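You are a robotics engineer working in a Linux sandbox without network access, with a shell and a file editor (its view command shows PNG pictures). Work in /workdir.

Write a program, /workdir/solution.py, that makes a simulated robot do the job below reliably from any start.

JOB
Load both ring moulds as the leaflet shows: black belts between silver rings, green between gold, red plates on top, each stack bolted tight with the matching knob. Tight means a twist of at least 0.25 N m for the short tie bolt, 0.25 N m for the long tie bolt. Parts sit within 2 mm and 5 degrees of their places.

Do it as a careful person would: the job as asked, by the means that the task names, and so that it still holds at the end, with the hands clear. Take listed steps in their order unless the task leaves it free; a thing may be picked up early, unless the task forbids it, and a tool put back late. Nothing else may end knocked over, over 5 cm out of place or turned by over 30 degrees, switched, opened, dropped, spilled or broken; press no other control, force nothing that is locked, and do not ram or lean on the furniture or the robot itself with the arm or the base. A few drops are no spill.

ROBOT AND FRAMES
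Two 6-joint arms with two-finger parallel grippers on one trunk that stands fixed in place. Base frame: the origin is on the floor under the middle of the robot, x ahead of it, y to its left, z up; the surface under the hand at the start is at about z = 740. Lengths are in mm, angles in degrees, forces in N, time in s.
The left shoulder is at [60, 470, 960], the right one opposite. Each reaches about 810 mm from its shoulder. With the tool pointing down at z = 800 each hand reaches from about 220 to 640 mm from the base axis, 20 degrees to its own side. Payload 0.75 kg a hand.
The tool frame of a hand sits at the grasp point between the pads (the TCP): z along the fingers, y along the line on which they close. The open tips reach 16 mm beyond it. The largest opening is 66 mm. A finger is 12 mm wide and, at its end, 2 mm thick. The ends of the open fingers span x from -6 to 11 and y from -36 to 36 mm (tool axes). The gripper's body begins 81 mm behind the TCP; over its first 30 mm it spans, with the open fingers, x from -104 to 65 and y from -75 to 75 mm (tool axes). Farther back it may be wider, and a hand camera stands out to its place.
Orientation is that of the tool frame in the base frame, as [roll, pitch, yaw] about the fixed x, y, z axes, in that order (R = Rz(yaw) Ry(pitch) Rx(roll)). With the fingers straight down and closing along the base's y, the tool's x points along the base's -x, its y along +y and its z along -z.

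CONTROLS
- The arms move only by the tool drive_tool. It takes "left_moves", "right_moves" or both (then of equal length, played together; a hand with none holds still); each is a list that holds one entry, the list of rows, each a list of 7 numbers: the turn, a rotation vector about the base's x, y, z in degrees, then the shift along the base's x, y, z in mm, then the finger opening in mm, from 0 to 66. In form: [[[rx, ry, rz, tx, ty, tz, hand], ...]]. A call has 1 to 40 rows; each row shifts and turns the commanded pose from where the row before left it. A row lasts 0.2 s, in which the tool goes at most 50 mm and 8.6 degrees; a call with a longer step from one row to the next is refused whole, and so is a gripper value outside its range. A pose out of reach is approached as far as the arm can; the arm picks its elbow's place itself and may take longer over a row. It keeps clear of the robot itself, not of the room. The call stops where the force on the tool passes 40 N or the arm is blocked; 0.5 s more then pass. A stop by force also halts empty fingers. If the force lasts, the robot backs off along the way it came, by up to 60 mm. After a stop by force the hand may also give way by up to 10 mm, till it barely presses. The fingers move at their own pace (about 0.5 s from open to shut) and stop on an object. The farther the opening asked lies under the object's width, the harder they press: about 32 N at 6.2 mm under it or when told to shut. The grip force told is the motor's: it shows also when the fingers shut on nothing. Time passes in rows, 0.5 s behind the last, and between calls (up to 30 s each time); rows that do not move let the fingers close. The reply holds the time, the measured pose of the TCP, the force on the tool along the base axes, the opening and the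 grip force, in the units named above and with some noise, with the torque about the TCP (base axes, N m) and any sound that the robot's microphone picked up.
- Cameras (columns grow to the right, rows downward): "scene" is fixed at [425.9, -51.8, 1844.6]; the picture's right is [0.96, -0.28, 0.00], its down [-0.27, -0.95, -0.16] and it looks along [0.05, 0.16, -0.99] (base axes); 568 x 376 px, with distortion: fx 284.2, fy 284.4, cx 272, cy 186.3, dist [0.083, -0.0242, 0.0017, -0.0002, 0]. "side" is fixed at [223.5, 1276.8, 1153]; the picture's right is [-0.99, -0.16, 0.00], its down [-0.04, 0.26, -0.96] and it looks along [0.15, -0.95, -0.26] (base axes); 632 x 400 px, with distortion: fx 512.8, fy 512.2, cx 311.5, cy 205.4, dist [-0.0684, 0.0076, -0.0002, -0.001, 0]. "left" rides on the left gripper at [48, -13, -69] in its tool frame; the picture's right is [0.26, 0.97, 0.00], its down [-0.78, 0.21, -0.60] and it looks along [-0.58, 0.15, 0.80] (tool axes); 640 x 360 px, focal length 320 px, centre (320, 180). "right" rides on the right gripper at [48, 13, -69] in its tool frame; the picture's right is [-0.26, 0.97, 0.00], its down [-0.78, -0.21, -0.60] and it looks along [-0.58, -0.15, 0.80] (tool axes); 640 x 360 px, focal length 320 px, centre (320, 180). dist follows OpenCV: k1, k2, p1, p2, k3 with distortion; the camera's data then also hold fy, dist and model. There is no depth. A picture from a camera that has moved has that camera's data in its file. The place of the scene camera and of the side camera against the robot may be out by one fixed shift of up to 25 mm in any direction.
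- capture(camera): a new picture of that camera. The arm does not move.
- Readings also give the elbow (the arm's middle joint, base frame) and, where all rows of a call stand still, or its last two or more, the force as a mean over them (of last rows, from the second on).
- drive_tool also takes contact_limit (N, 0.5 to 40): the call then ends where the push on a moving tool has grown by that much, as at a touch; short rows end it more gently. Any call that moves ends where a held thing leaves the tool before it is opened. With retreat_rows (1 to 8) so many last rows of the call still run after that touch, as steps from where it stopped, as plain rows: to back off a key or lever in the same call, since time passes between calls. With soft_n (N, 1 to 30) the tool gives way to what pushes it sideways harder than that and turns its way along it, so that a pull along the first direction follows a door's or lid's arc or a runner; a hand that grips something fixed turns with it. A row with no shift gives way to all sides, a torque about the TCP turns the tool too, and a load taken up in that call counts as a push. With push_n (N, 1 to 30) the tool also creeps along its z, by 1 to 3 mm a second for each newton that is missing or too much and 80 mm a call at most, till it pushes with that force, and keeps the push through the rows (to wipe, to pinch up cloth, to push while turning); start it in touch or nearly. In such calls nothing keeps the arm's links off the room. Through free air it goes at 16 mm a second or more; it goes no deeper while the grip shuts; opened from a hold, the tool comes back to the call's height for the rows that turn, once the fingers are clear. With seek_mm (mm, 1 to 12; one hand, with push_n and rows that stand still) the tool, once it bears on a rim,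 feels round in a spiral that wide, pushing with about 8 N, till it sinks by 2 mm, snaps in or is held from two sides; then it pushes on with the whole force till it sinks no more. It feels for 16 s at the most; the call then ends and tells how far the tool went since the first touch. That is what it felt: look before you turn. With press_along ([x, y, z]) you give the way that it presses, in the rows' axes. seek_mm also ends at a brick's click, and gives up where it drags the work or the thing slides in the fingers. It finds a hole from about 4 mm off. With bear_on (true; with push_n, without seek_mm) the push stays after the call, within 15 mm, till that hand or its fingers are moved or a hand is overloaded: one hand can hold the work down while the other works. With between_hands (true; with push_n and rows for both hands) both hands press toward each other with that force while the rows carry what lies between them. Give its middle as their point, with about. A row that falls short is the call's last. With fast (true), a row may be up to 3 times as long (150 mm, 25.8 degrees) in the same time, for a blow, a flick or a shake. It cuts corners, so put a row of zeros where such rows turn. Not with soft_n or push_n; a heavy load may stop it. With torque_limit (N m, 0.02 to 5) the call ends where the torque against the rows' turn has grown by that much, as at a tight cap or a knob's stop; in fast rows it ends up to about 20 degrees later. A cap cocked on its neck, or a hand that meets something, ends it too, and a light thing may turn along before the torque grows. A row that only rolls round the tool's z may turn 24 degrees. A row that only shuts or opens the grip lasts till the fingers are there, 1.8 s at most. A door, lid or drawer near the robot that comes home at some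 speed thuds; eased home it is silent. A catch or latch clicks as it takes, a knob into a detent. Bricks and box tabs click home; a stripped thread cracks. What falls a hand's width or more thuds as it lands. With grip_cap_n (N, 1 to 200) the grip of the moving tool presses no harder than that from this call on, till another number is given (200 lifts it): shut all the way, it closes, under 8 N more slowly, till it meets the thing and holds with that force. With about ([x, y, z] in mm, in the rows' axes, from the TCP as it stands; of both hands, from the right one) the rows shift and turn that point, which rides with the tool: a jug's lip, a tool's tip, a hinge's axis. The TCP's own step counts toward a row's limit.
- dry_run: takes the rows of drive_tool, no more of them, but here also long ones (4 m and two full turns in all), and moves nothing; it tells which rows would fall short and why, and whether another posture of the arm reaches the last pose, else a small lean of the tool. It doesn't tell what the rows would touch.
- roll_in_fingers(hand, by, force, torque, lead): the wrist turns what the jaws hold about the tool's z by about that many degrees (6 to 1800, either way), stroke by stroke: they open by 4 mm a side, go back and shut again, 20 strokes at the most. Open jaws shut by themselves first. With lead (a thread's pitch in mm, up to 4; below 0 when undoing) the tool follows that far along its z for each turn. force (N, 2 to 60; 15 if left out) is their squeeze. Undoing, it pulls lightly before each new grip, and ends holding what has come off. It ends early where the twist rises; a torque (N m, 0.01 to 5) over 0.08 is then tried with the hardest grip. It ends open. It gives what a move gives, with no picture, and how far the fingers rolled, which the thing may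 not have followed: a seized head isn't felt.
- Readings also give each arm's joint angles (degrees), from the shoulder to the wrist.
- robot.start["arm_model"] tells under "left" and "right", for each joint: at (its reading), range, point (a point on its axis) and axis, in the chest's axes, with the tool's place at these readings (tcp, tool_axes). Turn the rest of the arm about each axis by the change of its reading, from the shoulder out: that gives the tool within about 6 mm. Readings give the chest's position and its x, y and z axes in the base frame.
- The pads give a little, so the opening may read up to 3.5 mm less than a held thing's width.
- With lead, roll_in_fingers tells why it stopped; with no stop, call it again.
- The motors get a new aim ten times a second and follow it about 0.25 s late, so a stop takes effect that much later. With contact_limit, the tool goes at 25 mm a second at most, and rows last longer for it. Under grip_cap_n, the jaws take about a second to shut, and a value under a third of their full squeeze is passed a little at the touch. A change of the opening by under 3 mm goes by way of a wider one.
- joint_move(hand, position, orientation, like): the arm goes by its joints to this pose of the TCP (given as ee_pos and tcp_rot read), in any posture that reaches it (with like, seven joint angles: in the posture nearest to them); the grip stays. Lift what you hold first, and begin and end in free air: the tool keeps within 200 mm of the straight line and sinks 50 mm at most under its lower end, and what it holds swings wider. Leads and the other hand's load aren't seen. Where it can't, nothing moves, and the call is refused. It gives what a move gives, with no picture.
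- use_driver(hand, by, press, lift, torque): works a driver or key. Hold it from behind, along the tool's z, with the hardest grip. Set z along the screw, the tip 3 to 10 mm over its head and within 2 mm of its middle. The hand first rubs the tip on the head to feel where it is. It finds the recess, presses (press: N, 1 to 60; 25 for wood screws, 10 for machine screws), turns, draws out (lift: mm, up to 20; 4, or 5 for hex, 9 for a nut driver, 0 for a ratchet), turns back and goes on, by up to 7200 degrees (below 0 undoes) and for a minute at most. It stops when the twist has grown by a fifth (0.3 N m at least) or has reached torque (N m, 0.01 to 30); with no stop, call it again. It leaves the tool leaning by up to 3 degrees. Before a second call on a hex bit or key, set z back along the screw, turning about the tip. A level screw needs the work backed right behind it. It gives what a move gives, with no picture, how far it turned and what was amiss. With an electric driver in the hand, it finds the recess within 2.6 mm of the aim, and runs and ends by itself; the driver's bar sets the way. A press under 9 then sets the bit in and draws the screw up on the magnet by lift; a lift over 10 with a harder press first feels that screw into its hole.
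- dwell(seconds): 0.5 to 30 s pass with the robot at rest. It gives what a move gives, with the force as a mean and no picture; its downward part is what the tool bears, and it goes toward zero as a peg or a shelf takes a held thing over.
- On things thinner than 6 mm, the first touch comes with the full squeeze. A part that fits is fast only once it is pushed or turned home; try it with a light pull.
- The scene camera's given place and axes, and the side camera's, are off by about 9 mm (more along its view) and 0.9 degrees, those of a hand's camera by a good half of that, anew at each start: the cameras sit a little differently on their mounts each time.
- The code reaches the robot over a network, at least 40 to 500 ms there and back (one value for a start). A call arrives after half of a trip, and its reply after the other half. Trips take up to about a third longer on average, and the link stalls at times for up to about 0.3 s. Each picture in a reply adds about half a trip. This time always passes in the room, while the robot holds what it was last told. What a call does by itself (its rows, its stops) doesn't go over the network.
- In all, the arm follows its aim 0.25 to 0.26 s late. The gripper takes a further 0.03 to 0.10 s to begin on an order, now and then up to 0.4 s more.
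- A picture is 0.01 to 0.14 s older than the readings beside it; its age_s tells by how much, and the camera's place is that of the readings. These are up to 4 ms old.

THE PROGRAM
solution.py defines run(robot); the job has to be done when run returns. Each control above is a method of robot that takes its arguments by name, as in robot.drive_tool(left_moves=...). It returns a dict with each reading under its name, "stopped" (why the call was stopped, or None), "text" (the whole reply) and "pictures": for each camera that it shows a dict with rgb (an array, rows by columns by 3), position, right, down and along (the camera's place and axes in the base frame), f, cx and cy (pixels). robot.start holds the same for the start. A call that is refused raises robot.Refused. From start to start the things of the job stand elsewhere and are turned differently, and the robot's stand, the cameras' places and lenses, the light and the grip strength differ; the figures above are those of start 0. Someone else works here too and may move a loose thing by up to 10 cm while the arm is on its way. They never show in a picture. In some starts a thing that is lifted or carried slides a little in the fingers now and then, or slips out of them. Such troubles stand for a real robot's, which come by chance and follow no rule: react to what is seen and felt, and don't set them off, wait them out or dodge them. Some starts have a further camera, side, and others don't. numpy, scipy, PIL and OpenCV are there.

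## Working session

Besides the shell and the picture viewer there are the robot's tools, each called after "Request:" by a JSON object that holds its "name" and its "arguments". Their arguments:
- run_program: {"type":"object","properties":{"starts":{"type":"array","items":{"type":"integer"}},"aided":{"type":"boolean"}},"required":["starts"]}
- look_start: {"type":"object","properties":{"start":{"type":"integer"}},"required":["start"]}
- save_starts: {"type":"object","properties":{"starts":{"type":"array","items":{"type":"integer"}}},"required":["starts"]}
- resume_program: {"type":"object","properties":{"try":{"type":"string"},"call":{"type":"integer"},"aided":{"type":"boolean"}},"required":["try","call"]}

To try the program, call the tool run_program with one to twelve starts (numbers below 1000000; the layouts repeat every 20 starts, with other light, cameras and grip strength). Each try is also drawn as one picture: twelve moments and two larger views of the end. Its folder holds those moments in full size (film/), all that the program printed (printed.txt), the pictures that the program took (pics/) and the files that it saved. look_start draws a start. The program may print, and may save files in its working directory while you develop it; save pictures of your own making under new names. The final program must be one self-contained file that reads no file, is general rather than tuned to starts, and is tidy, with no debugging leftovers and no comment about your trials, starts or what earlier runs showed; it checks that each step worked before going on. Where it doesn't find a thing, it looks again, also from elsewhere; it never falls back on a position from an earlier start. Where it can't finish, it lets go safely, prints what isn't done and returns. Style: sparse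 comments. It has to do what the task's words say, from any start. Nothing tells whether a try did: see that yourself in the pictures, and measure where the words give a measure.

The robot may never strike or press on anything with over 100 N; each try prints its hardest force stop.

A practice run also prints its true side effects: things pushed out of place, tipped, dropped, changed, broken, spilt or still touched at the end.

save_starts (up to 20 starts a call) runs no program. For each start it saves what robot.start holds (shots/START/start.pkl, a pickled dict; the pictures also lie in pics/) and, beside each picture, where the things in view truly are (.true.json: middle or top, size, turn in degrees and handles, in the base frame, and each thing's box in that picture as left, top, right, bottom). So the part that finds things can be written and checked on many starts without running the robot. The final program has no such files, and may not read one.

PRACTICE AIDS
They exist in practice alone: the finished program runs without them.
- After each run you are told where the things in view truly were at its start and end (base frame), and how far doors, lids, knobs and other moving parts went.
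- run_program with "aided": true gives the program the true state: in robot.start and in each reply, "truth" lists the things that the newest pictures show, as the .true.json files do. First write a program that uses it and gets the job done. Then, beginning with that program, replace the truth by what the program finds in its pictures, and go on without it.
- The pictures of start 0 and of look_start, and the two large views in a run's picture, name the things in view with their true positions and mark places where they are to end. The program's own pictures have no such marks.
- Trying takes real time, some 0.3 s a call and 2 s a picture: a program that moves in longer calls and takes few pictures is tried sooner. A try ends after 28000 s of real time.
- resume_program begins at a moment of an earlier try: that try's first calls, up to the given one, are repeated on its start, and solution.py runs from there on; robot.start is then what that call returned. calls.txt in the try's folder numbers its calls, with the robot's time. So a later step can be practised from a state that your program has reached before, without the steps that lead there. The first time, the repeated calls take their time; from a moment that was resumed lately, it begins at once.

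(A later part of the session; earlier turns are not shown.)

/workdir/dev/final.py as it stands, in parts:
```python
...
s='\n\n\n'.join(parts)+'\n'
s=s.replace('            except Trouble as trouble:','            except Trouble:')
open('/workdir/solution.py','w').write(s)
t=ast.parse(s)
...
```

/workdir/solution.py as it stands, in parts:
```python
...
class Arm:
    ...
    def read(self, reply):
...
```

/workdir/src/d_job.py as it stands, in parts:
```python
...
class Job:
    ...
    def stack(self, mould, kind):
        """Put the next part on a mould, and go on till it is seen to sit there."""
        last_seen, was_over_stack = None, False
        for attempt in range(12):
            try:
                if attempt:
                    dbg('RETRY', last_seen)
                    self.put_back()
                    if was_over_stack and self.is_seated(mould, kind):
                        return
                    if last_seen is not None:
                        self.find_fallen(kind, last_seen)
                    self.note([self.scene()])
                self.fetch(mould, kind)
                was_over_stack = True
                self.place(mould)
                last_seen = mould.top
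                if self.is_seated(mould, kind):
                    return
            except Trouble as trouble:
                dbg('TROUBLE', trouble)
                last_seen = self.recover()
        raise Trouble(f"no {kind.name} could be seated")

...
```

Request:
{"name": "run_program", "arguments": {"starts": [200,201,202,203,204,205,206,207,208,209,210,211]}}

```text
start 200: the program ran to its end; ended at 1741 s after 1053 calls; force stops 0; side effects: none; picture: runs/031_start200/film.png
truly, at the start (base frame, mm): narrow raw belt middle [371.0, 432.0, 744.0], turned -168.0 degrees; narrow mould ring middle [372.0, -79.0, 749.0], turned -73.0 degrees; narrow raw belt middle [673.0, -211.0, 744.0], turned -69.0 degrees; narrow mould ring middle [509.0, -253.0, 749.0], turned -96.0 degrees; narrow raw belt middle [389.0, 242.0, 744.0], turned -64.0 degrees; narrow mould ring middle [604.0, -126.0, 749.0], turned -89.0 degrees; narrow raw belt middle [396.0, 141.0, 744.0], turned -94.0 degrees; closing plate middle [493.0, 315.0, 749.0], turned -106.0 degrees; wide raw belt middle [576.0, 205.0, 746.0], turned -96.0 degrees; wide mould ring middle [520.0, -349.0, 752.0], turned -69.0 degrees; wide raw belt middle [503.0, 433.0, 746.0], turned -84.0 degrees; wide mould ring middle [376.0, -223.0, 752.0], turned -91.0 degrees; wide raw belt middle [417.0, -326.0, 746.0], turned -72.0 degrees; wide mould ring middle [503.0, -122.0, 752.0], turned -118.0 degrees; wide raw belt middle [584.0, 294.0, 746.0], turned -93.0 degrees; closing plate middle [386.0, 336.0, 749.0], turned -64.0 degrees
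truly, at the end (base frame, mm): narrow raw belt middle [540.0, 105.0, 766.0], turned 166.0 degrees; narrow mould ring middle [540.0, 105.0, 778.0], turned -50.0 degrees; narrow raw belt middle [540.0, 105.0, 804.0], turned -2.0 degrees; narrow mould ring middle [541.0, 105.0, 790.0], turned -49.0 degrees; narrow raw belt middle [540.0, 105.0, 779.0], turned -64.0 degrees; narrow mould ring middle [540.0, 105.0, 803.0], turned -48.0 degrees; narrow raw belt middle [540.0, 105.0, 791.0], turned -84.0 degrees; closing plate middle [540.0, -5.0, 835.0], turned -150.0 degrees; wide raw belt middle [541.0, -5.0, 804.0], turned -127.0 degrees; wide mould ring middle [541.0, -5.0, 820.0], turned -40.0 degrees; wide raw belt middle [541.0, -5.0, 786.0], turned -141.0 degrees; wide mould ring middle [540.0, -5.0, 785.0], turned -85.0 degrees; wide raw belt middle [540.0, -5.0, 769.0], turned -49.0 degrees; wide mould ring middle [541.0, -5.0, 803.0], turned -110.0 degrees; wide raw belt middle [540.0, -5.0, 821.0], turned -136.0 degrees; closing plate middle [540.0, 105.0, 815.0], turned -83.0 degrees
Both moulds are loaded and bolted.

start 201: the program ran to its end; ended at 1688 s after 1017 calls; force stops 0; side effects: none; picture: runs/031_start201/film.png
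truly, at the start (base frame, mm): narrow raw belt middle [367.0, 396.0, 744.0], turned -91.0 degrees; narrow mould ring middle [415.0, -79.0, 749.0], turned -119.0 degrees; narrow raw belt middle [616.0, -245.0, 744.0], turned -109.0 degrees; narrow mould ring middle [500.0, -274.0, 749.0], turned -76.0 degrees; narrow raw belt middle [433.0, 79.0, 744.0], turned -109.0 degrees; narrow mould ring middle [617.0, -153.0, 749.0], turned -113.0 degrees; narrow raw belt middle [458.0, 166.0, 744.0], turned 102.0 degrees; closing plate middle [499.0, 274.0, 749.0], turned -97.0 degrees; wide raw belt middle [576.0, 150.0, 746.0], turned 113.0 degrees; wide mould ring middle [495.0, -367.0, 752.0], turned -92.0 degrees; wide raw belt middle [500.0, 374.0, 746.0], turned -93.0 degrees; wide mould ring middle [380.0, -256.0, 752.0], turned -100.0 degrees; wide raw belt middle [406.0, -395.0, 746.0], turned -91.0 degrees; wide mould ring middle [494.0, -184.0, 752.0], turned -98.0 degrees; wide raw belt middle [596.0, 280.0, 746.0], turned -104.0 degrees; closing plate middle [375.0, 276.0, 749.0], turned -87.0 degrees
truly, at the end (base frame, mm): narrow raw belt middle [540.0, 55.0, 766.0], turned -112.0 degrees; narrow mould ring middle [540.0, 55.0, 778.0], turned -103.0 degrees; narrow raw belt middle [540.0, 55.0, 804.0], turned -49.0 degrees; narrow mould ring middle [540.0, 55.0, 790.0], turned -28.0 degrees; narrow raw belt middle [540.0, 55.0, 779.0], turned -100.0 degrees; narrow mould ring middle [540.0, 55.0, 803.0], turned -67.0 degrees; narrow raw belt middle [540.0, 55.0, 791.0], turned 105.0 degrees; closing plate middle [540.0, -55.0, 835.0], turned -145.0 degrees; wide raw belt middle [540.0, -55.0, 804.0], turned 75.0 degrees; wide mould ring middle [540.0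, -55.0, 803.0], turned -66.0 degrees; wide raw belt middle [540.0, -55.0, 786.0], turned -152.0 degrees; wide mould ring middle [540.0, -55.0, 785.0], turned -94.0 degrees; wide raw belt middle [540.0, -55.0, 769.0], turned -71.0 degrees; wide mould ring middle [540.0, -55.0, 821.0], turned -91.0 degrees; wide raw belt middle [540.0, -55.0, 821.0], turned -164.0 degrees; closing plate middle [540.0, 55.0, 815.0], turned -93.0 degrees
Both moulds are loaded and bolted.

start 202: the program ran to its end; ended at 1734 s after 1025 calls; force stops 0; side effects: none; picture: runs/031_start202/film.png
truly, at the start (base frame, mm): narrow raw belt middle [389.0, 383.0, 744.0], turned -120.0 degrees; narrow mould ring middle [375.0, -148.0, 749.0], turned -91.0 degrees; narrow raw belt middle [609.0, -273.0, 744.0], turned -77.0 degrees; narrow mould ring middle [485.0, -260.0, 749.0], turned -85.0 degrees; narrow raw belt middle [422.0, 73.0, 744.0], turned -87.0 degrees; narrow mould ring middle [590.0, -182.0, 749.0], turned -91.0 degrees; narrow raw belt middle [488.0, 190.0, 744.0], turned -104.0 degrees; closing plate middle [505.0, 277.0, 749.0], turned -105.0 degrees; wide raw belt middle [583.0, 161.0, 746.0], turned -81.0 degrees; wide mould ring middle [516.0, -351.0, 752.0], turned -83.0 degrees; wide raw belt middle [500.0, 384.0, 746.0], turned -100.0 degrees; wide mould ring middle [371.0, -269.0, 752.0], turned -87.0 degrees; wide raw belt middle [378.0, -378.0, 746.0], turned -116.0 degrees; wide mould ring middle [501.0, -165.0, 752.0], turned -86.0 degrees; wide raw belt middle [589.0, 286.0, 746.0], turned -90.0 degrees; closing plate middle [396.0, 255.0, 749.0], turned -96.0 degrees
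truly, at the end (base frame, mm): narrow raw belt middle [540.0, 55.0, 766.0], turned -143.0 degrees; narrow mould ring middle [540.0, 55.0, 778.0], turned -68.0 degrees; narrow raw belt middle [539.0, 55.0, 804.0], turned -22.0 degrees; narrow mould ring middle [540.0, 55.0, 790.0], turned -46.0 degrees; narrow raw belt middle [540.0, 55.0, 779.0], turned -78.0 degrees; narrow mould ring middle [539.0, 55.0, 803.0], turned -54.0 degrees; narrow raw belt middle [540.0, 55.0, 791.0], turned -108.0 degrees; closing plate middle [539.0, -55.0, 835.0], turned -149.0 degrees; wide raw belt middle [540.0, -55.0, 804.0], turned -118.0 degrees; wide mould ring middle [539.0, -55.0, 821.0], turned -53.0 degrees; wide raw belt middle [540.0, -55.0, 786.0], turned -152.0 degrees; wide mould ring middle [540.0, -55.0, 785.0], turned -73.0 degrees; wide raw belt middle [540.0, -55.0, 769.0], turned -86.0 degrees; wide mould ring middle [540.0, -54.0, 803.0], turned -77.0 degrees; wide raw belt middle [539.0, -55.0, 821.0], turned -147.0 degrees; closing plate middle [540.0, 55.0, 815.0], turned -106.0 degrees
Both moulds are loaded and bolted.

start 203: the program ran to its end; ended at 1978 s after 1076 calls; force stops 0; side effects: none; picture: runs/031_start203/film.png
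truly, at the start (base frame, mm): narrow raw belt middle [408.0, 318.0, 744.0], turned 93.0 degrees; narrow mould ring middle [360.0, -227.0, 749.0], turned -69.0 degrees; narrow raw belt middle [565.0, -365.0, 744.0], turned -118.0 degrees; narrow mould ring middle [471.0, -356.0, 749.0], turned 85.0 degrees; narrow raw belt middle [361.0, 61.0, 744.0], turned -80.0 degrees; narrow mould ring middle [603.0, -264.0, 749.0], turned 17.0 degrees; narrow raw belt middle [448.0, 56.0, 744.0], turned -76.0 degrees; closing plate middle [505.0, 178.0, 749.0], turned -94.0 degrees; wide raw belt middle [572.0, 82.0, 746.0], turned -92.0 degrees; wide mould ring middle [517.0, -490.0, 752.0], turned -75.0 degrees; wide raw belt middle [500.0, 270.0, 746.0], turned -61.0 degrees; wide mould ring middle [377.0, -356.0, 752.0], turned -91.0 degrees; wide raw belt middle [394.0, -471.0, 746.0], turned -116.0 degrees; wide mould ring middle [481.0, -263.0, 752.0], turned -91.0 degrees; wide raw belt middle [656.0, 182.0, 746.0], turned -88.0 degrees; closing plate middle [415.0, 155.0, 749.0], turned -100.0 degrees
truly, at the end (base frame, mm): narrow raw belt middle [540.0, -45.0, 779.0], turned 66.0 degrees; narrow mould ring middle [540.0, -45.0, 778.0], turned -47.0 degrees; narrow raw belt middle [541.0, -45.0, 804.0], turned -70.0 degrees; narrow mould ring middle [540.0, -45.0, 790.0], turned 128.0 degrees; narrow raw belt middle [540.0, -45.0, 766.0], turned -74.0 degrees; narrow mould ring middle [541.0, -45.0, 803.0], turned 44.0 degrees; narrow raw belt middle [540.0, -45.0, 791.0], turned -76.0 degrees; closing plate middle [539.0, -155.0, 835.0], turned -137.0 degrees; wide raw belt middle [540.0, -154.0, 804.0], turned -128.0 degrees; wide mould ring middle [540.0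, -154.0, 821.0], turned -39.0 degrees; wide raw belt middle [540.0, -155.0, 786.0], turned -117.0 degrees; wide mould ring middle [540.0, -155.0, 785.0], turned -73.0 degrees; wide raw belt middle [540.0, -155.0, 769.0], turned -84.0 degrees; wide mould ring middle [540.0, -154.0, 803.0], turned -72.0 degrees; wide raw belt middle [539.0, -155.0, 821.0], turned -144.0 degrees; closing plate middle [541.0, -45.0, 815.0], turned -109.0 degrees
Both moulds are loaded and bolted.

start 204: the program ran to its end; ended at 1967 s after 1082 calls; force stops 0; side effects: none; picture: runs/031_start204/film.png
truly, at the start (base frame, mm): narrow raw belt middle [357.0, 275.0, 744.0], turned -74.0 degrees; narrow mould ring middle [409.0, -139.0, 749.0], turned -109.0 degrees; narrow raw belt middle [604.0, -372.0, 744.0], turned -92.0 degrees; narrow mould ring middle [485.0, -352.0, 749.0], turned -90.0 degrees; narrow raw belt middle [374.0, -33.0, 744.0], turned -81.0 degrees; narrow mould ring middle [601.0, -293.0, 749.0], turned -88.0 degrees; narrow raw belt middle [457.0, 70.0, 744.0], turned -78.0 degrees; closing plate middle [488.0, 154.0, 749.0], turned -96.0 degrees; wide raw belt middle [591.0, 72.0, 746.0], turned -104.0 degrees; wide mould ring middle [502.0, -456.0, 752.0], turned -70.0 degrees; wide raw belt middle [484.0, 253.0, 746.0], turned -102.0 degrees; wide mould ring middle [388.0, -361.0, 752.0], turned 109.0 degrees; wide raw belt middle [391.0, -451.0, 746.0], turned -65.0 degrees; wide mould ring middle [509.0, -257.0, 752.0], turned -98.0 degrees; wide raw belt middle [670.0, 194.0, 746.0], turned 10.0 degrees; closing plate middle [375.0, 179.0, 749.0], turned 17.0 degrees
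truly, at the end (base frame, mm): narrow raw belt middle [540.0, -45.0, 766.0], turned -88.0 degrees; narrow mould ring middle [540.0, -45.0, 778.0], turned -89.0 degrees; narrow raw belt middle [541.0, -46.0, 804.0], turned -37.0 degrees; narrow mould ring middle [541.0, -46.0, 790.0], turned -42.0 degrees; narrow raw belt middle [540.0, -46.0, 779.0], turned -61.0 degrees; narrow mould ring middle [541.0, -46.0, 803.0], turned -46.0 degrees; narrow raw belt middle [541.0, -46.0, 791.0], turned -78.0 degrees; closing plate middle [539.0, -155.0, 835.0], turned -137.0 degrees; wide raw belt middle [539.0, -155.0, 804.0], turned -142.0 degrees; wide mould ring middle [539.0, -155.0, 803.0], turned -38.0 degrees; wide raw belt middle [540.0, -155.0, 786.0], turned -157.0 degrees; wide mould ring middle [540.0, -155.0, 785.0], turned 125.0 degrees; wide raw belt middle [540.0, -155.0, 769.0], turned -43.0 degrees; wide mould ring middle [539.0, -155.0, 821.0], turned -90.0 degrees; wide raw belt middle [539.0, -155.0, 821.0], turned -75.0 degrees; closing plate middle [541.0, -46.0, 815.0], turned 13.0 degrees
Both moulds are loaded and bolted.

start 205: the program ran to its end; ended at 1913 s after 1035 calls; force stops 0; side effects: none; picture: runs/031_start205/film.png
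truly, at the start (base frame, mm): narrow raw belt middle [369.0, 293.0, 744.0], turned -53.0 degrees; narrow mould ring middle [368.0, -177.0, 749.0], turned -112.0 degrees; narrow raw belt middle [619.0, -390.0, 744.0], turned -80.0 degrees; narrow mould ring middle [475.0, -368.0, 749.0], turned -90.0 degrees; narrow raw belt middle [354.0, 77.0, 744.0], turned -80.0 degrees; narrow mould ring middle [606.0, -268.0, 749.0], turned -138.0 degrees; narrow raw belt middle [469.0, 82.0, 744.0], turned -83.0 degrees; closing plate middle [499.0, 179.0, 749.0], turned -82.0 degrees; wide raw belt middle [610.0, 58.0, 746.0], turned -114.0 degrees; wide mould ring middle [509.0, -466.0, 752.0], turned 159.0 degrees; wide raw belt middle [522.0, 299.0, 746.0], turned -87.0 degrees; wide mould ring middle [379.0, -370.0, 752.0], turned -102.0 degrees; wide raw belt middle [408.0, -471.0, 746.0], turned -67.0 degrees; wide mould ring middle [503.0, -272.0, 752.0], turned -124.0 degrees; wide raw belt middle [589.0, 153.0, 746.0], turned -92.0 degrees; closing plate middle [380.0, 166.0, 749.0], turned -94.0 degrees
truly, at the end (base frame, mm): narrow raw belt middle [540.0, -45.0, 779.0], turned -73.0 degrees; narrow mould ring middle [540.0, -45.0, 778.0], turned -94.0 degrees; narrow raw belt middle [540.0, -45.0, 804.0], turned -6.0 degrees; narrow mould ring middle [540.0, -46.0, 790.0], turned -30.0 degrees; narrow raw belt middle [540.0, -45.0, 766.0], turned -72.0 degrees; narrow mould ring middle [541.0, -45.0, 803.0], turned -95.0 degrees; narrow raw belt middle [541.0, -45.0, 791.0], turned -88.0 degrees; closing plate middle [539.0, -155.0, 835.0], turned -127.0 degrees; wide raw belt middle [539.0, -155.0, 822.0], turned -159.0 degrees; wide mould ring middle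 [540.0, -155.0, 821.0], turned -170.0 degrees; wide raw belt middle [540.0, -155.0, 786.0], turned -142.0 degrees; wide mould ring middle [540.0, -155.0, 785.0], turned -88.0 degrees; wide raw belt middle [540.0, -155.0, 769.0], turned -43.0 degrees; wide mould ring middle [540.0, -154.0, 803.0], turned -116.0 degrees; wide raw belt middle [540.0, -155.0, 804.0], turned -154.0 degrees; closing plate middle [540.0, -45.0, 815.0], turned -98.0 degrees
Both moulds are loaded and bolted.

start 206: the program ran to its end; ended at 1883 s after 1064 calls; force stops 0; side effects: none; picture: runs/031_start206/film.png
truly, at the start (base frame, mm): narrow raw belt middle [330.0, 392.0, 744.0], turned -75.0 degrees; narrow mould ring middle [346.0, -106.0, 749.0], turned -163.0 degrees; narrow raw belt middle [620.0, -236.0, 744.0], turned -76.0 degrees; narrow mould ring middle [430.0, -231.0, 749.0], turned -78.0 degrees; narrow raw belt middle [337.0, 157.0, 744.0], turned -107.0 degrees; narrow mould ring middle [598.0, -126.0, 749.0], turned -99.0 degrees; narrow raw belt middle [428.0, 204.0, 744.0], turned -75.0 degrees; closing plate middle [440.0, 312.0, 749.0], turned -97.0 degrees; wide raw belt middle [540.0, 239.0, 746.0], turned -100.0 degrees; wide mould ring middle [430.0, -340.0, 752.0], turned -95.0 degrees; wide raw belt middle [436.0, 449.0, 746.0], turned -63.0 degrees; wide mould ring middle [336.0, -229.0, 752.0], turned 178.0 degrees; wide raw belt middle [310.0, -352.0, 746.0], turned -19.0 degrees; wide mould ring middle [442.0, -139.0, 752.0], turned -87.0 degrees; wide raw belt middle [547.0, 338.0, 746.0], turned -75.0 degrees; closing plate middle [311.0, 312.0, 749.0], turned -89.0 degrees
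truly, at the end (base frame, mm): narrow raw belt middle [490.0, 105.0, 766.0], turned -95.0 degrees; narrow mould ring middle [490.0, 105.0, 778.0], turned -134.0 degrees; narrow raw belt middle [490.0, 104.0, 804.0], turned -21.0 degrees; narrow mould ring middle [490.0, 104.0, 790.0], turned -37.0 degrees; narrow raw belt middle [490.0, 105.0, 779.0], turned -89.0 degrees; narrow mould ring middle [490.0, 104.0, 803.0], turned -62.0 degrees; narrow raw belt middle [490.0, 104.0, 791.0], turned -75.0 degrees; closing plate middle [490.0, -5.0, 835.0], turned -140.0 degrees; wide raw belt middle [490.0, -5.0, 804.0], turned -140.0 degrees; wide mould ring middle [490.0, -5.0, 803.0], turned -68.0 degrees; wide raw belt middle [490.0, -5.0, 786.0], turned -122.0 degrees; wide mould ring middle [490.0, -5.0, 785.0], turned -175.0 degrees; wide raw belt middle [490.0, -5.0, 769.0], turned -2.0 degrees; wide mould ring middle [490.0, -5.0, 821.0], turned -87.0 degrees; wide raw belt middle [490.0, -5.0, 821.0], turned -129.0 degrees; closing plate middle [490.0, 104.0, 815.0], turned -96.0 degrees
Both moulds are loaded and bolted.

start 207: the program ran to its end; ended at 1995 s after 1100 calls; force stops 0; side effects: none; picture: runs/031_start207/film.png
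truly, at the start (base frame, mm): narrow raw belt middle [329.0, 401.0, 744.0], turned -61.0 degrees; narrow mould ring middle [357.0, -107.0, 749.0], turned -99.0 degrees; narrow raw belt middle [617.0, -228.0, 744.0], turned -67.0 degrees; narrow mould ring middle [451.0, -180.0, 749.0], turned -101.0 degrees; narrow raw belt middle [350.0, 160.0, 744.0], turned -71.0 degrees; narrow mould ring middle [540.0, -137.0, 749.0], turned -105.0 degrees; narrow raw belt middle [485.0, 223.0, 744.0], turned -90.0 degrees; closing plate middle [437.0, 315.0, 749.0], turned -96.0 degrees; wide raw belt middle [614.0, 169.0, 746.0], turned -70.0 degrees; wide mould ring middle [441.0, -352.0, 752.0], turned 60.0 degrees; wide raw belt middle [430.0, 416.0, 746.0], turned -87.0 degrees; wide mould ring middle [354.0, -218.0, 752.0], turned -110.0 degrees; wide raw belt middle [354.0, -328.0, 746.0], turned -92.0 degrees; wide mould ring middle [345.0, 13.0, 752.0], turned -61.0 degrees; wide raw belt middle [604.0, 310.0, 746.0], turned -76.0 degrees; closing plate middle [339.0, 293.0, 749.0], turned -88.0 degrees
truly, at the end (base frame, mm): narrow raw belt middle [490.0, 105.0, 766.0], turned -94.0 degrees; narrow mould ring middle [490.0, 105.0, 778.0], turned -76.0 degrees; narrow raw belt middle [491.0, 105.0, 804.0], turned -8.0 degrees; narrow mould ring middle [491.0, 105.0, 790.0], turned -62.0 degrees; narrow raw belt middle [491.0, 105.0, 779.0], turned -61.0 degrees; narrow mould ring middle [491.0, 105.0, 803.0], turned -73.0 degrees; narrow raw belt middle [491.0, 105.0, 791.0], turned -98.0 degrees; closing plate middle [490.0, -4.0, 835.0], turned -139.0 degrees; wide raw belt middle [490.0, -4.0, 822.0], turned -107.0 degrees; wide mould ring middle [490.0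, -4.0, 821.0], turned 89.0 degrees; wide raw belt middle [490.0, -5.0, 786.0], turned -148.0 degrees; wide mould ring middle [490.0, -5.0, 785.0], turned -104.0 degrees; wide raw belt middle [490.0, -5.0, 769.0], turned -75.0 degrees; wide mould ring middle [490.0, -4.0, 803.0], turned -71.0 degrees; wide raw belt middle [490.0, -4.0, 804.0], turned -127.0 degrees; closing plate middle [490.0, 105.0, 815.0], turned -101.0 degrees
Both moulds are loaded and bolted.

start 208: the program ran to its end; ended at 1758 s after 1035 calls; force stops 0; side effects: none; picture: runs/031_start208/film.png
truly, at the start (base frame, mm): narrow raw belt middle [268.0, 299.0, 744.0], turned -85.0 degrees; narrow mould ring middle [298.0, -223.0, 749.0], turned -107.0 degrees; narrow raw belt middle [527.0, -315.0, 744.0], turned -3.0 degrees; narrow mould ring middle [391.0, -312.0, 749.0], turned -90.0 degrees; narrow raw belt middle [344.0, 13.0, 744.0], turned -91.0 degrees; narrow mould ring middle [488.0, -210.0, 749.0], turned -79.0 degrees; narrow raw belt middle [292.0, 100.0, 744.0], turned -56.0 degrees; closing plate middle [396.0, 224.0, 749.0], turned -108.0 degrees; wide raw belt middle [494.0, 105.0, 746.0], turned -114.0 degrees; wide mould ring middle [395.0, -403.0, 752.0], turned -82.0 degrees; wide raw belt middle [399.0, 346.0, 746.0], turned -73.0 degrees; wide mould ring middle [304.0, -316.0, 752.0], turned -90.0 degrees; wide raw belt middle [276.0, -415.0, 746.0], turned 125.0 degrees; wide mould ring middle [388.0, -223.0, 752.0], turned -106.0 degrees; wide raw belt middle [541.0, 208.0, 746.0], turned 138.0 degrees; closing plate middle [258.0, 223.0, 749.0], turned -91.0 degrees
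truly, at the end (base frame, mm): narrow raw belt middle [440.0, 5.0, 766.0], turned -93.0 degrees; narrow mould ring middle [440.0, 4.0, 778.0], turned -79.0 degrees; narrow raw belt middle [440.0, 5.0, 804.0], turned 61.0 degrees; narrow mould ring middle [440.0, 4.0, 790.0], turned -42.0 degrees; narrow raw belt middle [440.0, 4.0, 791.0], turned -79.0 degrees; narrow mould ring middle [440.0, 5.0, 803.0], turned -40.0 degrees; narrow raw belt middle [440.0, 4.0, 779.0], turned -40.0 degrees; closing plate middle [440.0, -104.0, 835.0], turned -146.0 degrees; wide raw belt middle [440.0, -104.0, 821.0], turned -156.0 degrees; wide mould ring middle [439.0, -104.0, 821.0], turned -54.0 degrees; wide raw belt middle [440.0, -104.0, 786.0], turned -129.0 degrees; wide mould ring middle [440.0, -104.0, 785.0], turned -80.0 degrees; wide raw belt middle [440.0, -105.0, 769.0], turned 145.0 degrees; wide mould ring middle [440.0, -104.0, 803.0], turned -101.0 degrees; wide raw belt middle [440.0, -104.0, 804.0], turned 57.0 degrees; closing plate middle [440.0, 5.0, 815.0], turned -89.0 degrees
Both moulds are loaded and bolted.

start 209: the program ran to its end; ended at 1926 s after 1078 calls; force stops 0; side effects: none; picture: runs/031_start209/film.png
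truly, at the start (base frame, mm): narrow raw belt middle [413.0, 351.0, 744.0], turned -106.0 degrees; narrow mould ring middle [507.0, -173.0, 749.0], turned -98.0 degrees; narrow raw belt middle [597.0, -227.0, 744.0], turned -93.0 degrees; narrow mould ring middle [489.0, -255.0, 749.0], turned -95.0 degrees; narrow raw belt middle [421.0, 170.0, 744.0], turned -98.0 degrees; narrow mould ring middle [684.0, -179.0, 749.0], turned 124.0 degrees; narrow raw belt middle [551.0, 185.0, 744.0], turned -93.0 degrees; closing plate middle [554.0, 271.0, 749.0], turned -78.0 degrees; wide raw belt middle [682.0, 145.0, 746.0], turned -103.0 degrees; wide mould ring middle [558.0, -404.0, 752.0], turned -110.0 degrees; wide raw belt middle [554.0, 363.0, 746.0], turned -99.0 degrees; wide mould ring middle [401.0, -273.0, 752.0], turned -93.0 degrees; wide raw belt middle [453.0, -383.0, 746.0], turned -105.0 degrees; wide mould ring middle [474.0, -75.0, 752.0], turned -108.0 degrees; wide raw belt middle [672.0, 232.0, 746.0], turned -74.0 degrees; closing plate middle [458.0, 263.0, 749.0], turned 179.0 degrees
truly, at the end (base frame, mm): narrow raw belt middle [590.0, 55.0, 766.0], turned -128.0 degrees; narrow mould ring middle [591.0, 55.0, 790.0], turned -64.0 degrees; narrow raw belt middle [591.0, 54.0, 804.0], turned -49.0 degrees; narrow mould ring middle [590.0, 55.0, 778.0], turned -51.0 degrees; narrow raw belt middle [590.0, 55.0, 779.0], turned -95.0 degrees; narrow mould ring middle [591.0, 54.0, 803.0], turned 169.0 degrees; narrow raw belt middle [591.0, 55.0, 791.0], turned -104.0 degrees; closing plate middle [591.0, -55.0, 835.0], turned -129.0 degrees; wide raw belt middle [591.0, -55.0, 821.0], turned -149.0 degrees; wide mould ring middle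 [590.0, -55.0, 821.0], turned -81.0 degrees; wide raw belt middle [590.0, -55.0, 786.0], turned -152.0 degrees; wide mould ring middle [590.0, -55.0, 785.0], turned -64.0 degrees; wide raw belt middle [590.0, -55.0, 769.0], turned -84.0 degrees; wide mould ring middle [591.0, -55.0, 803.0], turned -112.0 degrees; wide raw belt middle [591.0, -55.0, 804.0], turned -117.0 degrees; closing plate middle [591.0, 54.0, 815.0], turned 166.0 degrees
Both moulds are loaded and bolted.

start 210: the program ran to its end; ended at 1861 s after 1053 calls; force stops 0; side effects: none; picture: runs/031_start210/film.png
truly, at the start (base frame, mm): narrow raw belt middle [359.0, 368.0, 744.0], turned -63.0 degrees; narrow mould ring middle [363.0, -115.0, 749.0], turned -121.0 degrees; narrow raw belt middle [609.0, -195.0, 744.0], turned -92.0 degrees; narrow mould ring middle [497.0, -255.0, 749.0], turned -97.0 degrees; narrow raw belt middle [408.0, 131.0, 744.0], turned -60.0 degrees; narrow mould ring middle [667.0, -74.0, 749.0], turned -89.0 degrees; narrow raw belt middle [508.0, 179.0, 744.0], turned -91.0 degrees; closing plate middle [493.0, 257.0, 749.0], turned -81.0 degrees; wide raw belt middle [635.0, 159.0, 746.0], turned -60.0 degrees; wide mould ring middle [492.0, -404.0, 752.0], turned -62.0 degrees; wide raw belt middle [484.0, 387.0, 746.0], turned -99.0 degrees; wide mould ring middle [401.0, -255.0, 752.0], turned -84.0 degrees; wide raw belt middle [364.0, -357.0, 746.0], turned -53.0 degrees; wide mould ring middle [505.0, -155.0, 752.0], turned -95.0 degrees; wide raw belt middle [643.0, 268.0, 746.0], turned -172.0 degrees; closing plate middle [409.0, 274.0, 749.0], turned -81.0 degrees
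truly, at the end (base frame, mm): narrow raw belt middle [540.0, 55.0, 766.0], turned -84.0 degrees; narrow mould ring middle [540.0, 55.0, 778.0], turned -99.0 degrees; narrow raw belt middle [540.0, 54.0, 804.0], turned -55.0 degrees; narrow mould ring middle [540.0, 54.0, 790.0], turned -50.0 degrees; narrow raw belt middle [540.0, 55.0, 779.0], turned -53.0 degrees; narrow mould ring middle [540.0, 54.0, 803.0], turned -78.0 degrees; narrow raw belt middle [540.0, 54.0, 791.0], turned -92.0 degrees; closing plate middle [540.0, -54.0, 835.0], turned -122.0 degrees; wide raw belt middle [540.0, -54.0, 804.0], turned -106.0 degrees; wide mould ring middle [540.0, -54.0, 821.0], turned -25.0 degrees; wide raw belt middle [540.0, -54.0, 786.0], turned -149.0 degrees; wide mould ring middle [540.0, -55.0, 785.0], turned -67.0 degrees; wide raw belt middle [540.0, -55.0, 769.0], turned -28.0 degrees; wide mould ring middle [540.0, -54.0, 803.0], turned -86.0 degrees; wide raw belt middle [540.0, -54.0, 821.0], turned 128.0 degrees; closing plate middle [540.0, 55.0, 815.0], turned -93.0 degrees
Both moulds are loaded and bolted.

start 211: the program ran to its end; ended at 1919 s after 1039 calls; force stops 0; side effects: none; picture: runs/031_start211/film.png
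truly, at the start (base frame, mm): narrow raw belt middle [354.0, 370.0, 744.0], turned -6.0 degrees; narrow mould ring middle [358.0, -135.0, 749.0], turned -124.0 degrees; narrow raw belt middle [531.0, -276.0, 744.0], turned -151.0 degrees; narrow mould ring middle [440.0, -296.0, 749.0], turned -83.0 degrees; narrow raw belt middle [340.0, 156.0, 744.0], turned -82.0 degrees; narrow mould ring middle [558.0, -182.0, 749.0], turned 167.0 degrees; narrow raw belt middle [428.0, 155.0, 744.0], turned -128.0 degrees; closing plate middle [442.0, 251.0, 749.0], turned -90.0 degrees; wide raw belt middle [597.0, 169.0, 746.0], turned -73.0 degrees; wide mould ring middle [454.0, -395.0, 752.0], turned -101.0 degrees; wide raw belt middle [456.0, 359.0, 746.0], turned 104.0 degrees; wide mould ring middle [323.0, -264.0, 752.0], turned -77.0 degrees; wide raw belt middle [324.0, -356.0, 746.0], turned -96.0 degrees; wide mould ring middle [455.0, -191.0, 752.0], turned -93.0 degrees; wide raw belt middle [579.0, 286.0, 746.0], turned -92.0 degrees; closing plate middle [344.0, 255.0, 749.0], turned -94.0 degrees
truly, at the end (base frame, mm): narrow raw belt middle [490.0, 55.0, 779.0], turned -32.0 degrees; narrow mould ring middle [490.0, 55.0, 778.0], turned -104.0 degrees; narrow raw belt middle [491.0, 54.0, 804.0], turned -98.0 degrees; narrow mould ring middle [491.0, 54.0, 790.0], turned -41.0 degrees; narrow raw belt middle [490.0, 55.0, 766.0], turned -77.0 degrees; narrow mould ring middle [491.0, 54.0, 803.0], turned -159.0 degrees; narrow raw belt middle [491.0, 54.0, 791.0], turned -129.0 degrees; closing plate middle [491.0, -54.0, 835.0], turned -128.0 degrees; wide raw belt middle [490.0, -54.0, 821.0], turned -113.0 degrees; wide mould ring middle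 [490.0, -54.0, 821.0], turned -62.0 degrees; wide raw belt middle [490.0, -54.0, 786.0], turned 59.0 degrees; wide mould ring middle [490.0, -55.0, 785.0], turned -65.0 degrees; wide raw belt middle [490.0, -55.0, 769.0], turned -68.0 degrees; wide mould ring middle [490.0, -54.0, 803.0], turned -80.0 degrees; wide raw belt middle [490.0, -54.0, 804.0], turned -146.0 degrees; closing plate middle [491.0, 55.0, 815.0], turned -107.0 degrees
Both moulds are loaded and bolted.
```

```bash
cd /workdir; ls runs/031_start200 runs/031_start200/film; head -c 1500 runs/031_start200/calls.txt; echo; tail -n 12 runs/031_start200/calls.txt | cut -c1-300; for d in runs/031_*; do echo $d $(cat $d/printed.txt | tail -n 3 | cut -c1-200); done
```

```text
runs/031_start200:
calls.txt
film
film.png
pics
printed.txt
solution.py

runs/031_start200/film:
00_0s.png
01_52s.png
02_102s.png
03_185s.png
04_282s.png
05_432s.png
06_629s.png
07_760s.png
08_916s.png
09_1191s.png
10_1465s.png
11_1741s.png
1 1.8 s joint_move
2 4.3 s joint_move
3 4.4 s capture
4 7.7 s drive_tool
5 7.7 s capture
6 10.2 s drive_tool
7 10.4 s capture
8 12.8 s drive_tool
9 12.9 s capture
10 18.1 s drive_tool
11 18.9 s joint_move
12 22.1 s drive_tool
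13 22.1 s capture
14 24.6 s drive_tool
15 24.7 s capture
16 27.1 s drive_tool
17 27.2 s capture
18 33.2 s drive_tool
19 34.0 s joint_move
20 39.4 s drive_tool
21 39.5 s capture
22 42.1 s drive_tool
23 42.1 s capture
24 45.9 s drive_tool
25 45.9 s capture
26 48.7 s drive_tool
27 48.8 s capture
28 52.0 s drive_tool
29 52.1 s capture
30 55.7 s drive_tool
31 55.8 s capture
32 58.6 s drive_tool
33 58.7 s capture
34 62.4 s drive_tool
35 62.5 s capture
36 64.6 s drive_tool
37 64.6 s capture
38 66.7 s drive_tool
39 66.7 s capture
40 71.8 s drive_tool
41 72.6 s joint_move
42 78.4 s drive_tool
43 78.5 s capture
44 81.2 s drive_tool
45 81.2 s capture
46 84.8 s drive_tool
47 84.9 s capture
48 87.7 s drive_tool
49 87.8 s capture
50 90.8 s drive_tool
51 90.8 s capture
52 93.8 s drive_tool
53 93.9 s capture
54 96.7 s drive_tool
55 96.8 s capture
56 100.2 s drive_tool
57 100.3 s capture
58 102.3 s drive_tool
59 102.4 s capture
60 104.2 s drive_tool
61 104.2 s capture
62 110.1 s drive_tool
63 110.9 s joint_move
64 111.0 s capture
65 115.4 s drive_tool
66 115.4 s capture
67 117.5 s drive_tool
68 117.6 s capture
69 119.5 s drive_tool
70 120.4 s drive_tool
71 125.9 s drive_tool
72 126.0 s capture
73 127.8 s drive_tool
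74 129.0 s drive_tool
75 130.2 s drive_tool
76 130.3 s c
1042 1722.8 s drive_tool
1043 1722.9 s capture
1044 1725.8 s drive_tool
1045 1726.6 s joint_move
1046 1728.1 s drive_tool
1047 1729.6 s drive_tool
1048 1731.0 s drive_tool
1049 1731.1 s capture
1050 1733.1 s drive_tool
1051 1739.0 s drive_tool
1052 1739.8 s joint_move
1053 1740.6 s joint_move
runs/031_start200 Both moulds are loaded and bolted.
runs/031_start201 Both moulds are loaded and bolted.
runs/031_start202 Both moulds are loaded and bolted.
runs/031_start203 Both moulds are loaded and bolted.
runs/031_start204 Both moulds are loaded and bolted.
runs/031_start205 Both moulds are loaded and bolted.
runs/031_start206 Both moulds are loaded and bolted.
runs/031_start207 Both moulds are loaded and bolted.
runs/031_start208 Both moulds are loaded and bolted.
runs/031_start209 Both moulds are loaded and bolted.
runs/031_start210 Both moulds are loaded and bolted.
runs/031_start211 Both moulds are loaded and bolted.
```

View /workdir/runs/031_start204/film.png

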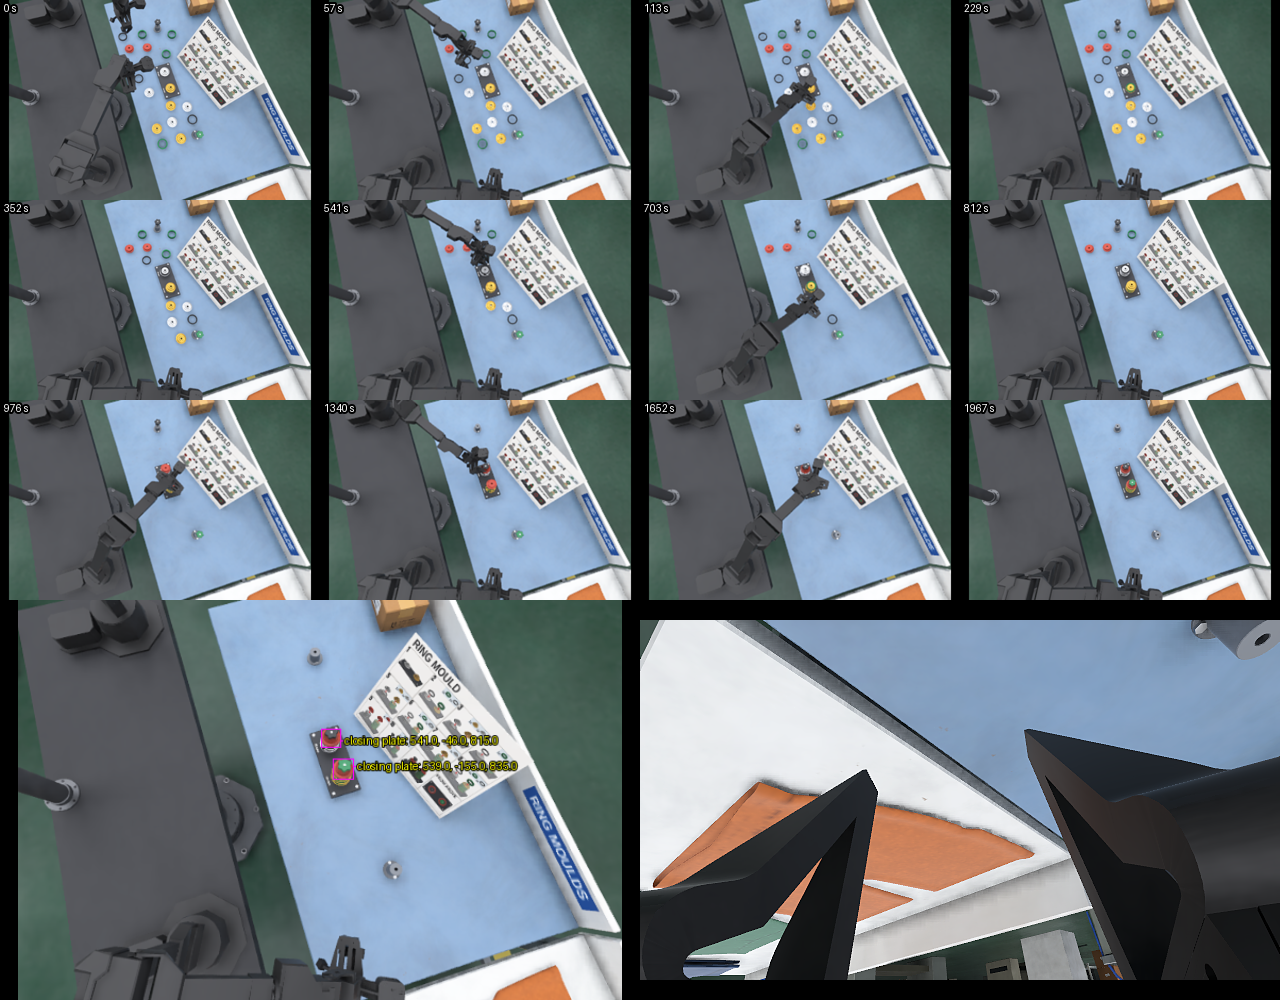

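```bash
cd /workdir; cat runs/031_*/calls.txt | cut -d' ' -f4- | cut -c1-120 | sort | uniq -c | sort -rn | head; ls runs/031_start200/pics | wc -l; ls runs/031_start200/pics | tail -n 6; ls runs/031_start200/pics | head -n 4
```

```text
   8636 drive_tool
   2637 capture
   1384 joint_move
436
981_right.json
981_right.png
988_right.json
988_right.png
994_right.json
994_right.png
000_left.json
000_left.png
000_right.json
000_right.png
```

```bash
cd /workdir; python3 - <<'E'
import glob,cv2,numpy as np
ims=[]
for d in sorted(glob.glob('runs/031_*')):
    im=cv2.imread(sorted(glob.glob(d+'/film/*.png'))[-1]);f=im.astype(int)
    blue=(f[...,0]-f[...,2]>30)&(f[...,1]>120)
    near=cv2.blur(blue.astype(np.float32),(81,81))>0.45
    red=(f[...,2]-f[...,1]>55)&(abs(f[...,1]-f[...,0])<25)&near
    y,x=[int(np.median(a)) for a in np.nonzero(red)]
    c=cv2.resize(im[y-45:y+45,x-45:x+45],(315,315),interpolation=cv2.INTER_CUBIC);cv2.putText(c,d[-3:],(4,18),0,.6,(0,0,0),2);ims.append(c)
cv2.imwrite('/tmp/ends.png',np.vstack([np.hstack(ims[i:i+4]) for i in (0,4,8)]))
E
```

```text
(no output)
```

View /tmp/ends.png

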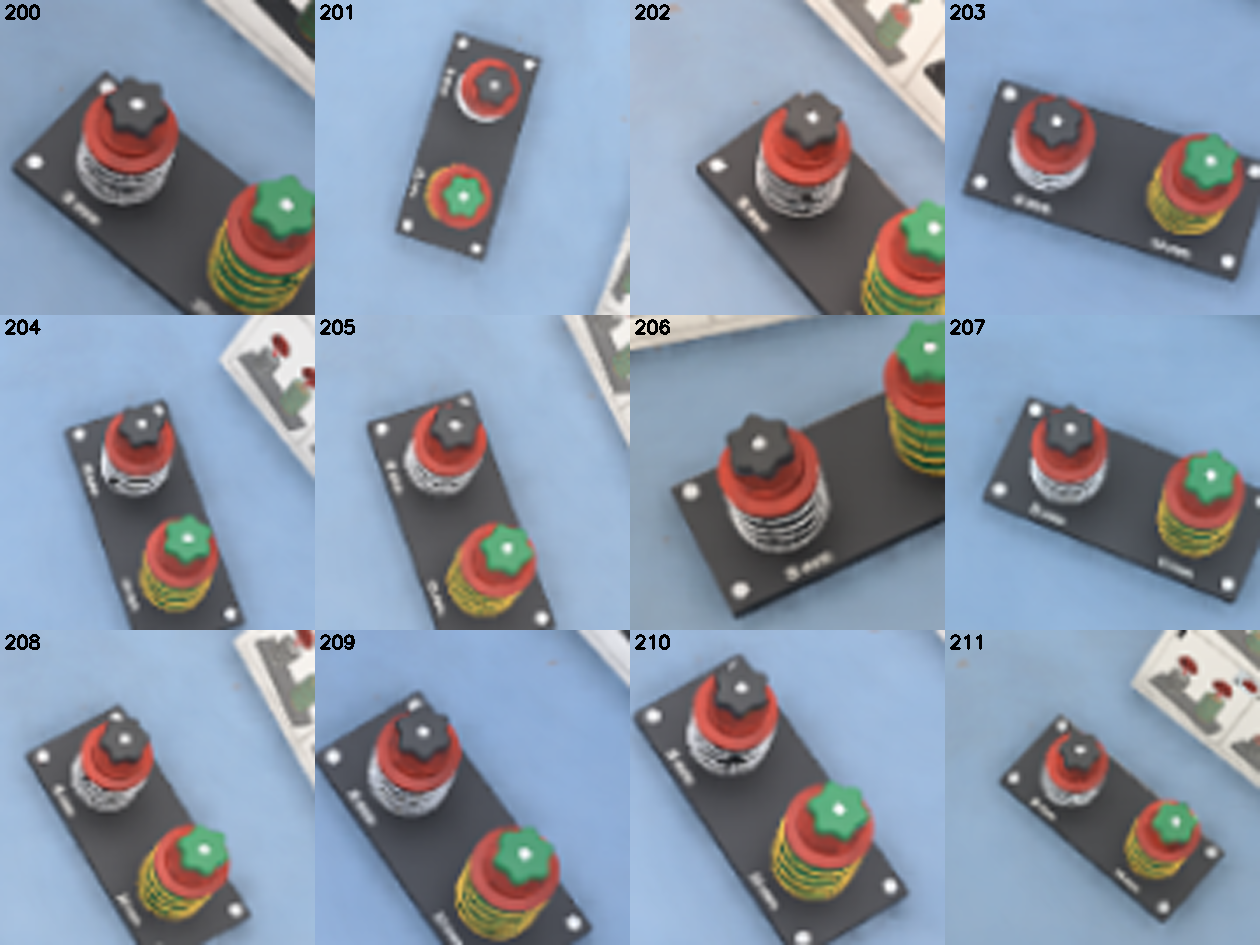

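```bash
cd /workdir; python3 - <<'E'
p='/workdir/src/d_job.py';s=open(p).read()
old="                dbg('TROUBLE', trouble)\n"
a,b,c=s.split(old)
s=a+old+'                print(f"Setback with the {kind.name}: {trouble}")\n'+b+old+'                print(f"Setback with the {mould.bolt.name}: {trouble}")\n'+c
open(p,'w').write(s)
p='/workdir/dev/final.py';s=open(p).read()
s=s.replace("s=s.replace('            except Trouble as trouble:','            except Trouble:')\n","")
open(p,'w').write(s)
E
python3 dev/final.py; diff solution.py runs/031_start200/solution.py
```

```text
unused {'_', 'run'}
undefined {'trouble'}
local unused falls {'self'}
1459 lines; long: []
1246,1247c1246
<             except Trouble as trouble:
<                 print(f"Setback with the {kind.name}: {trouble}")
---
>             except Trouble:
1429,1430c1428
<             except Trouble as trouble:
<                 print(f"Setback with the {mould.bolt.name}: {trouble}")
---
>             except Trouble:
```

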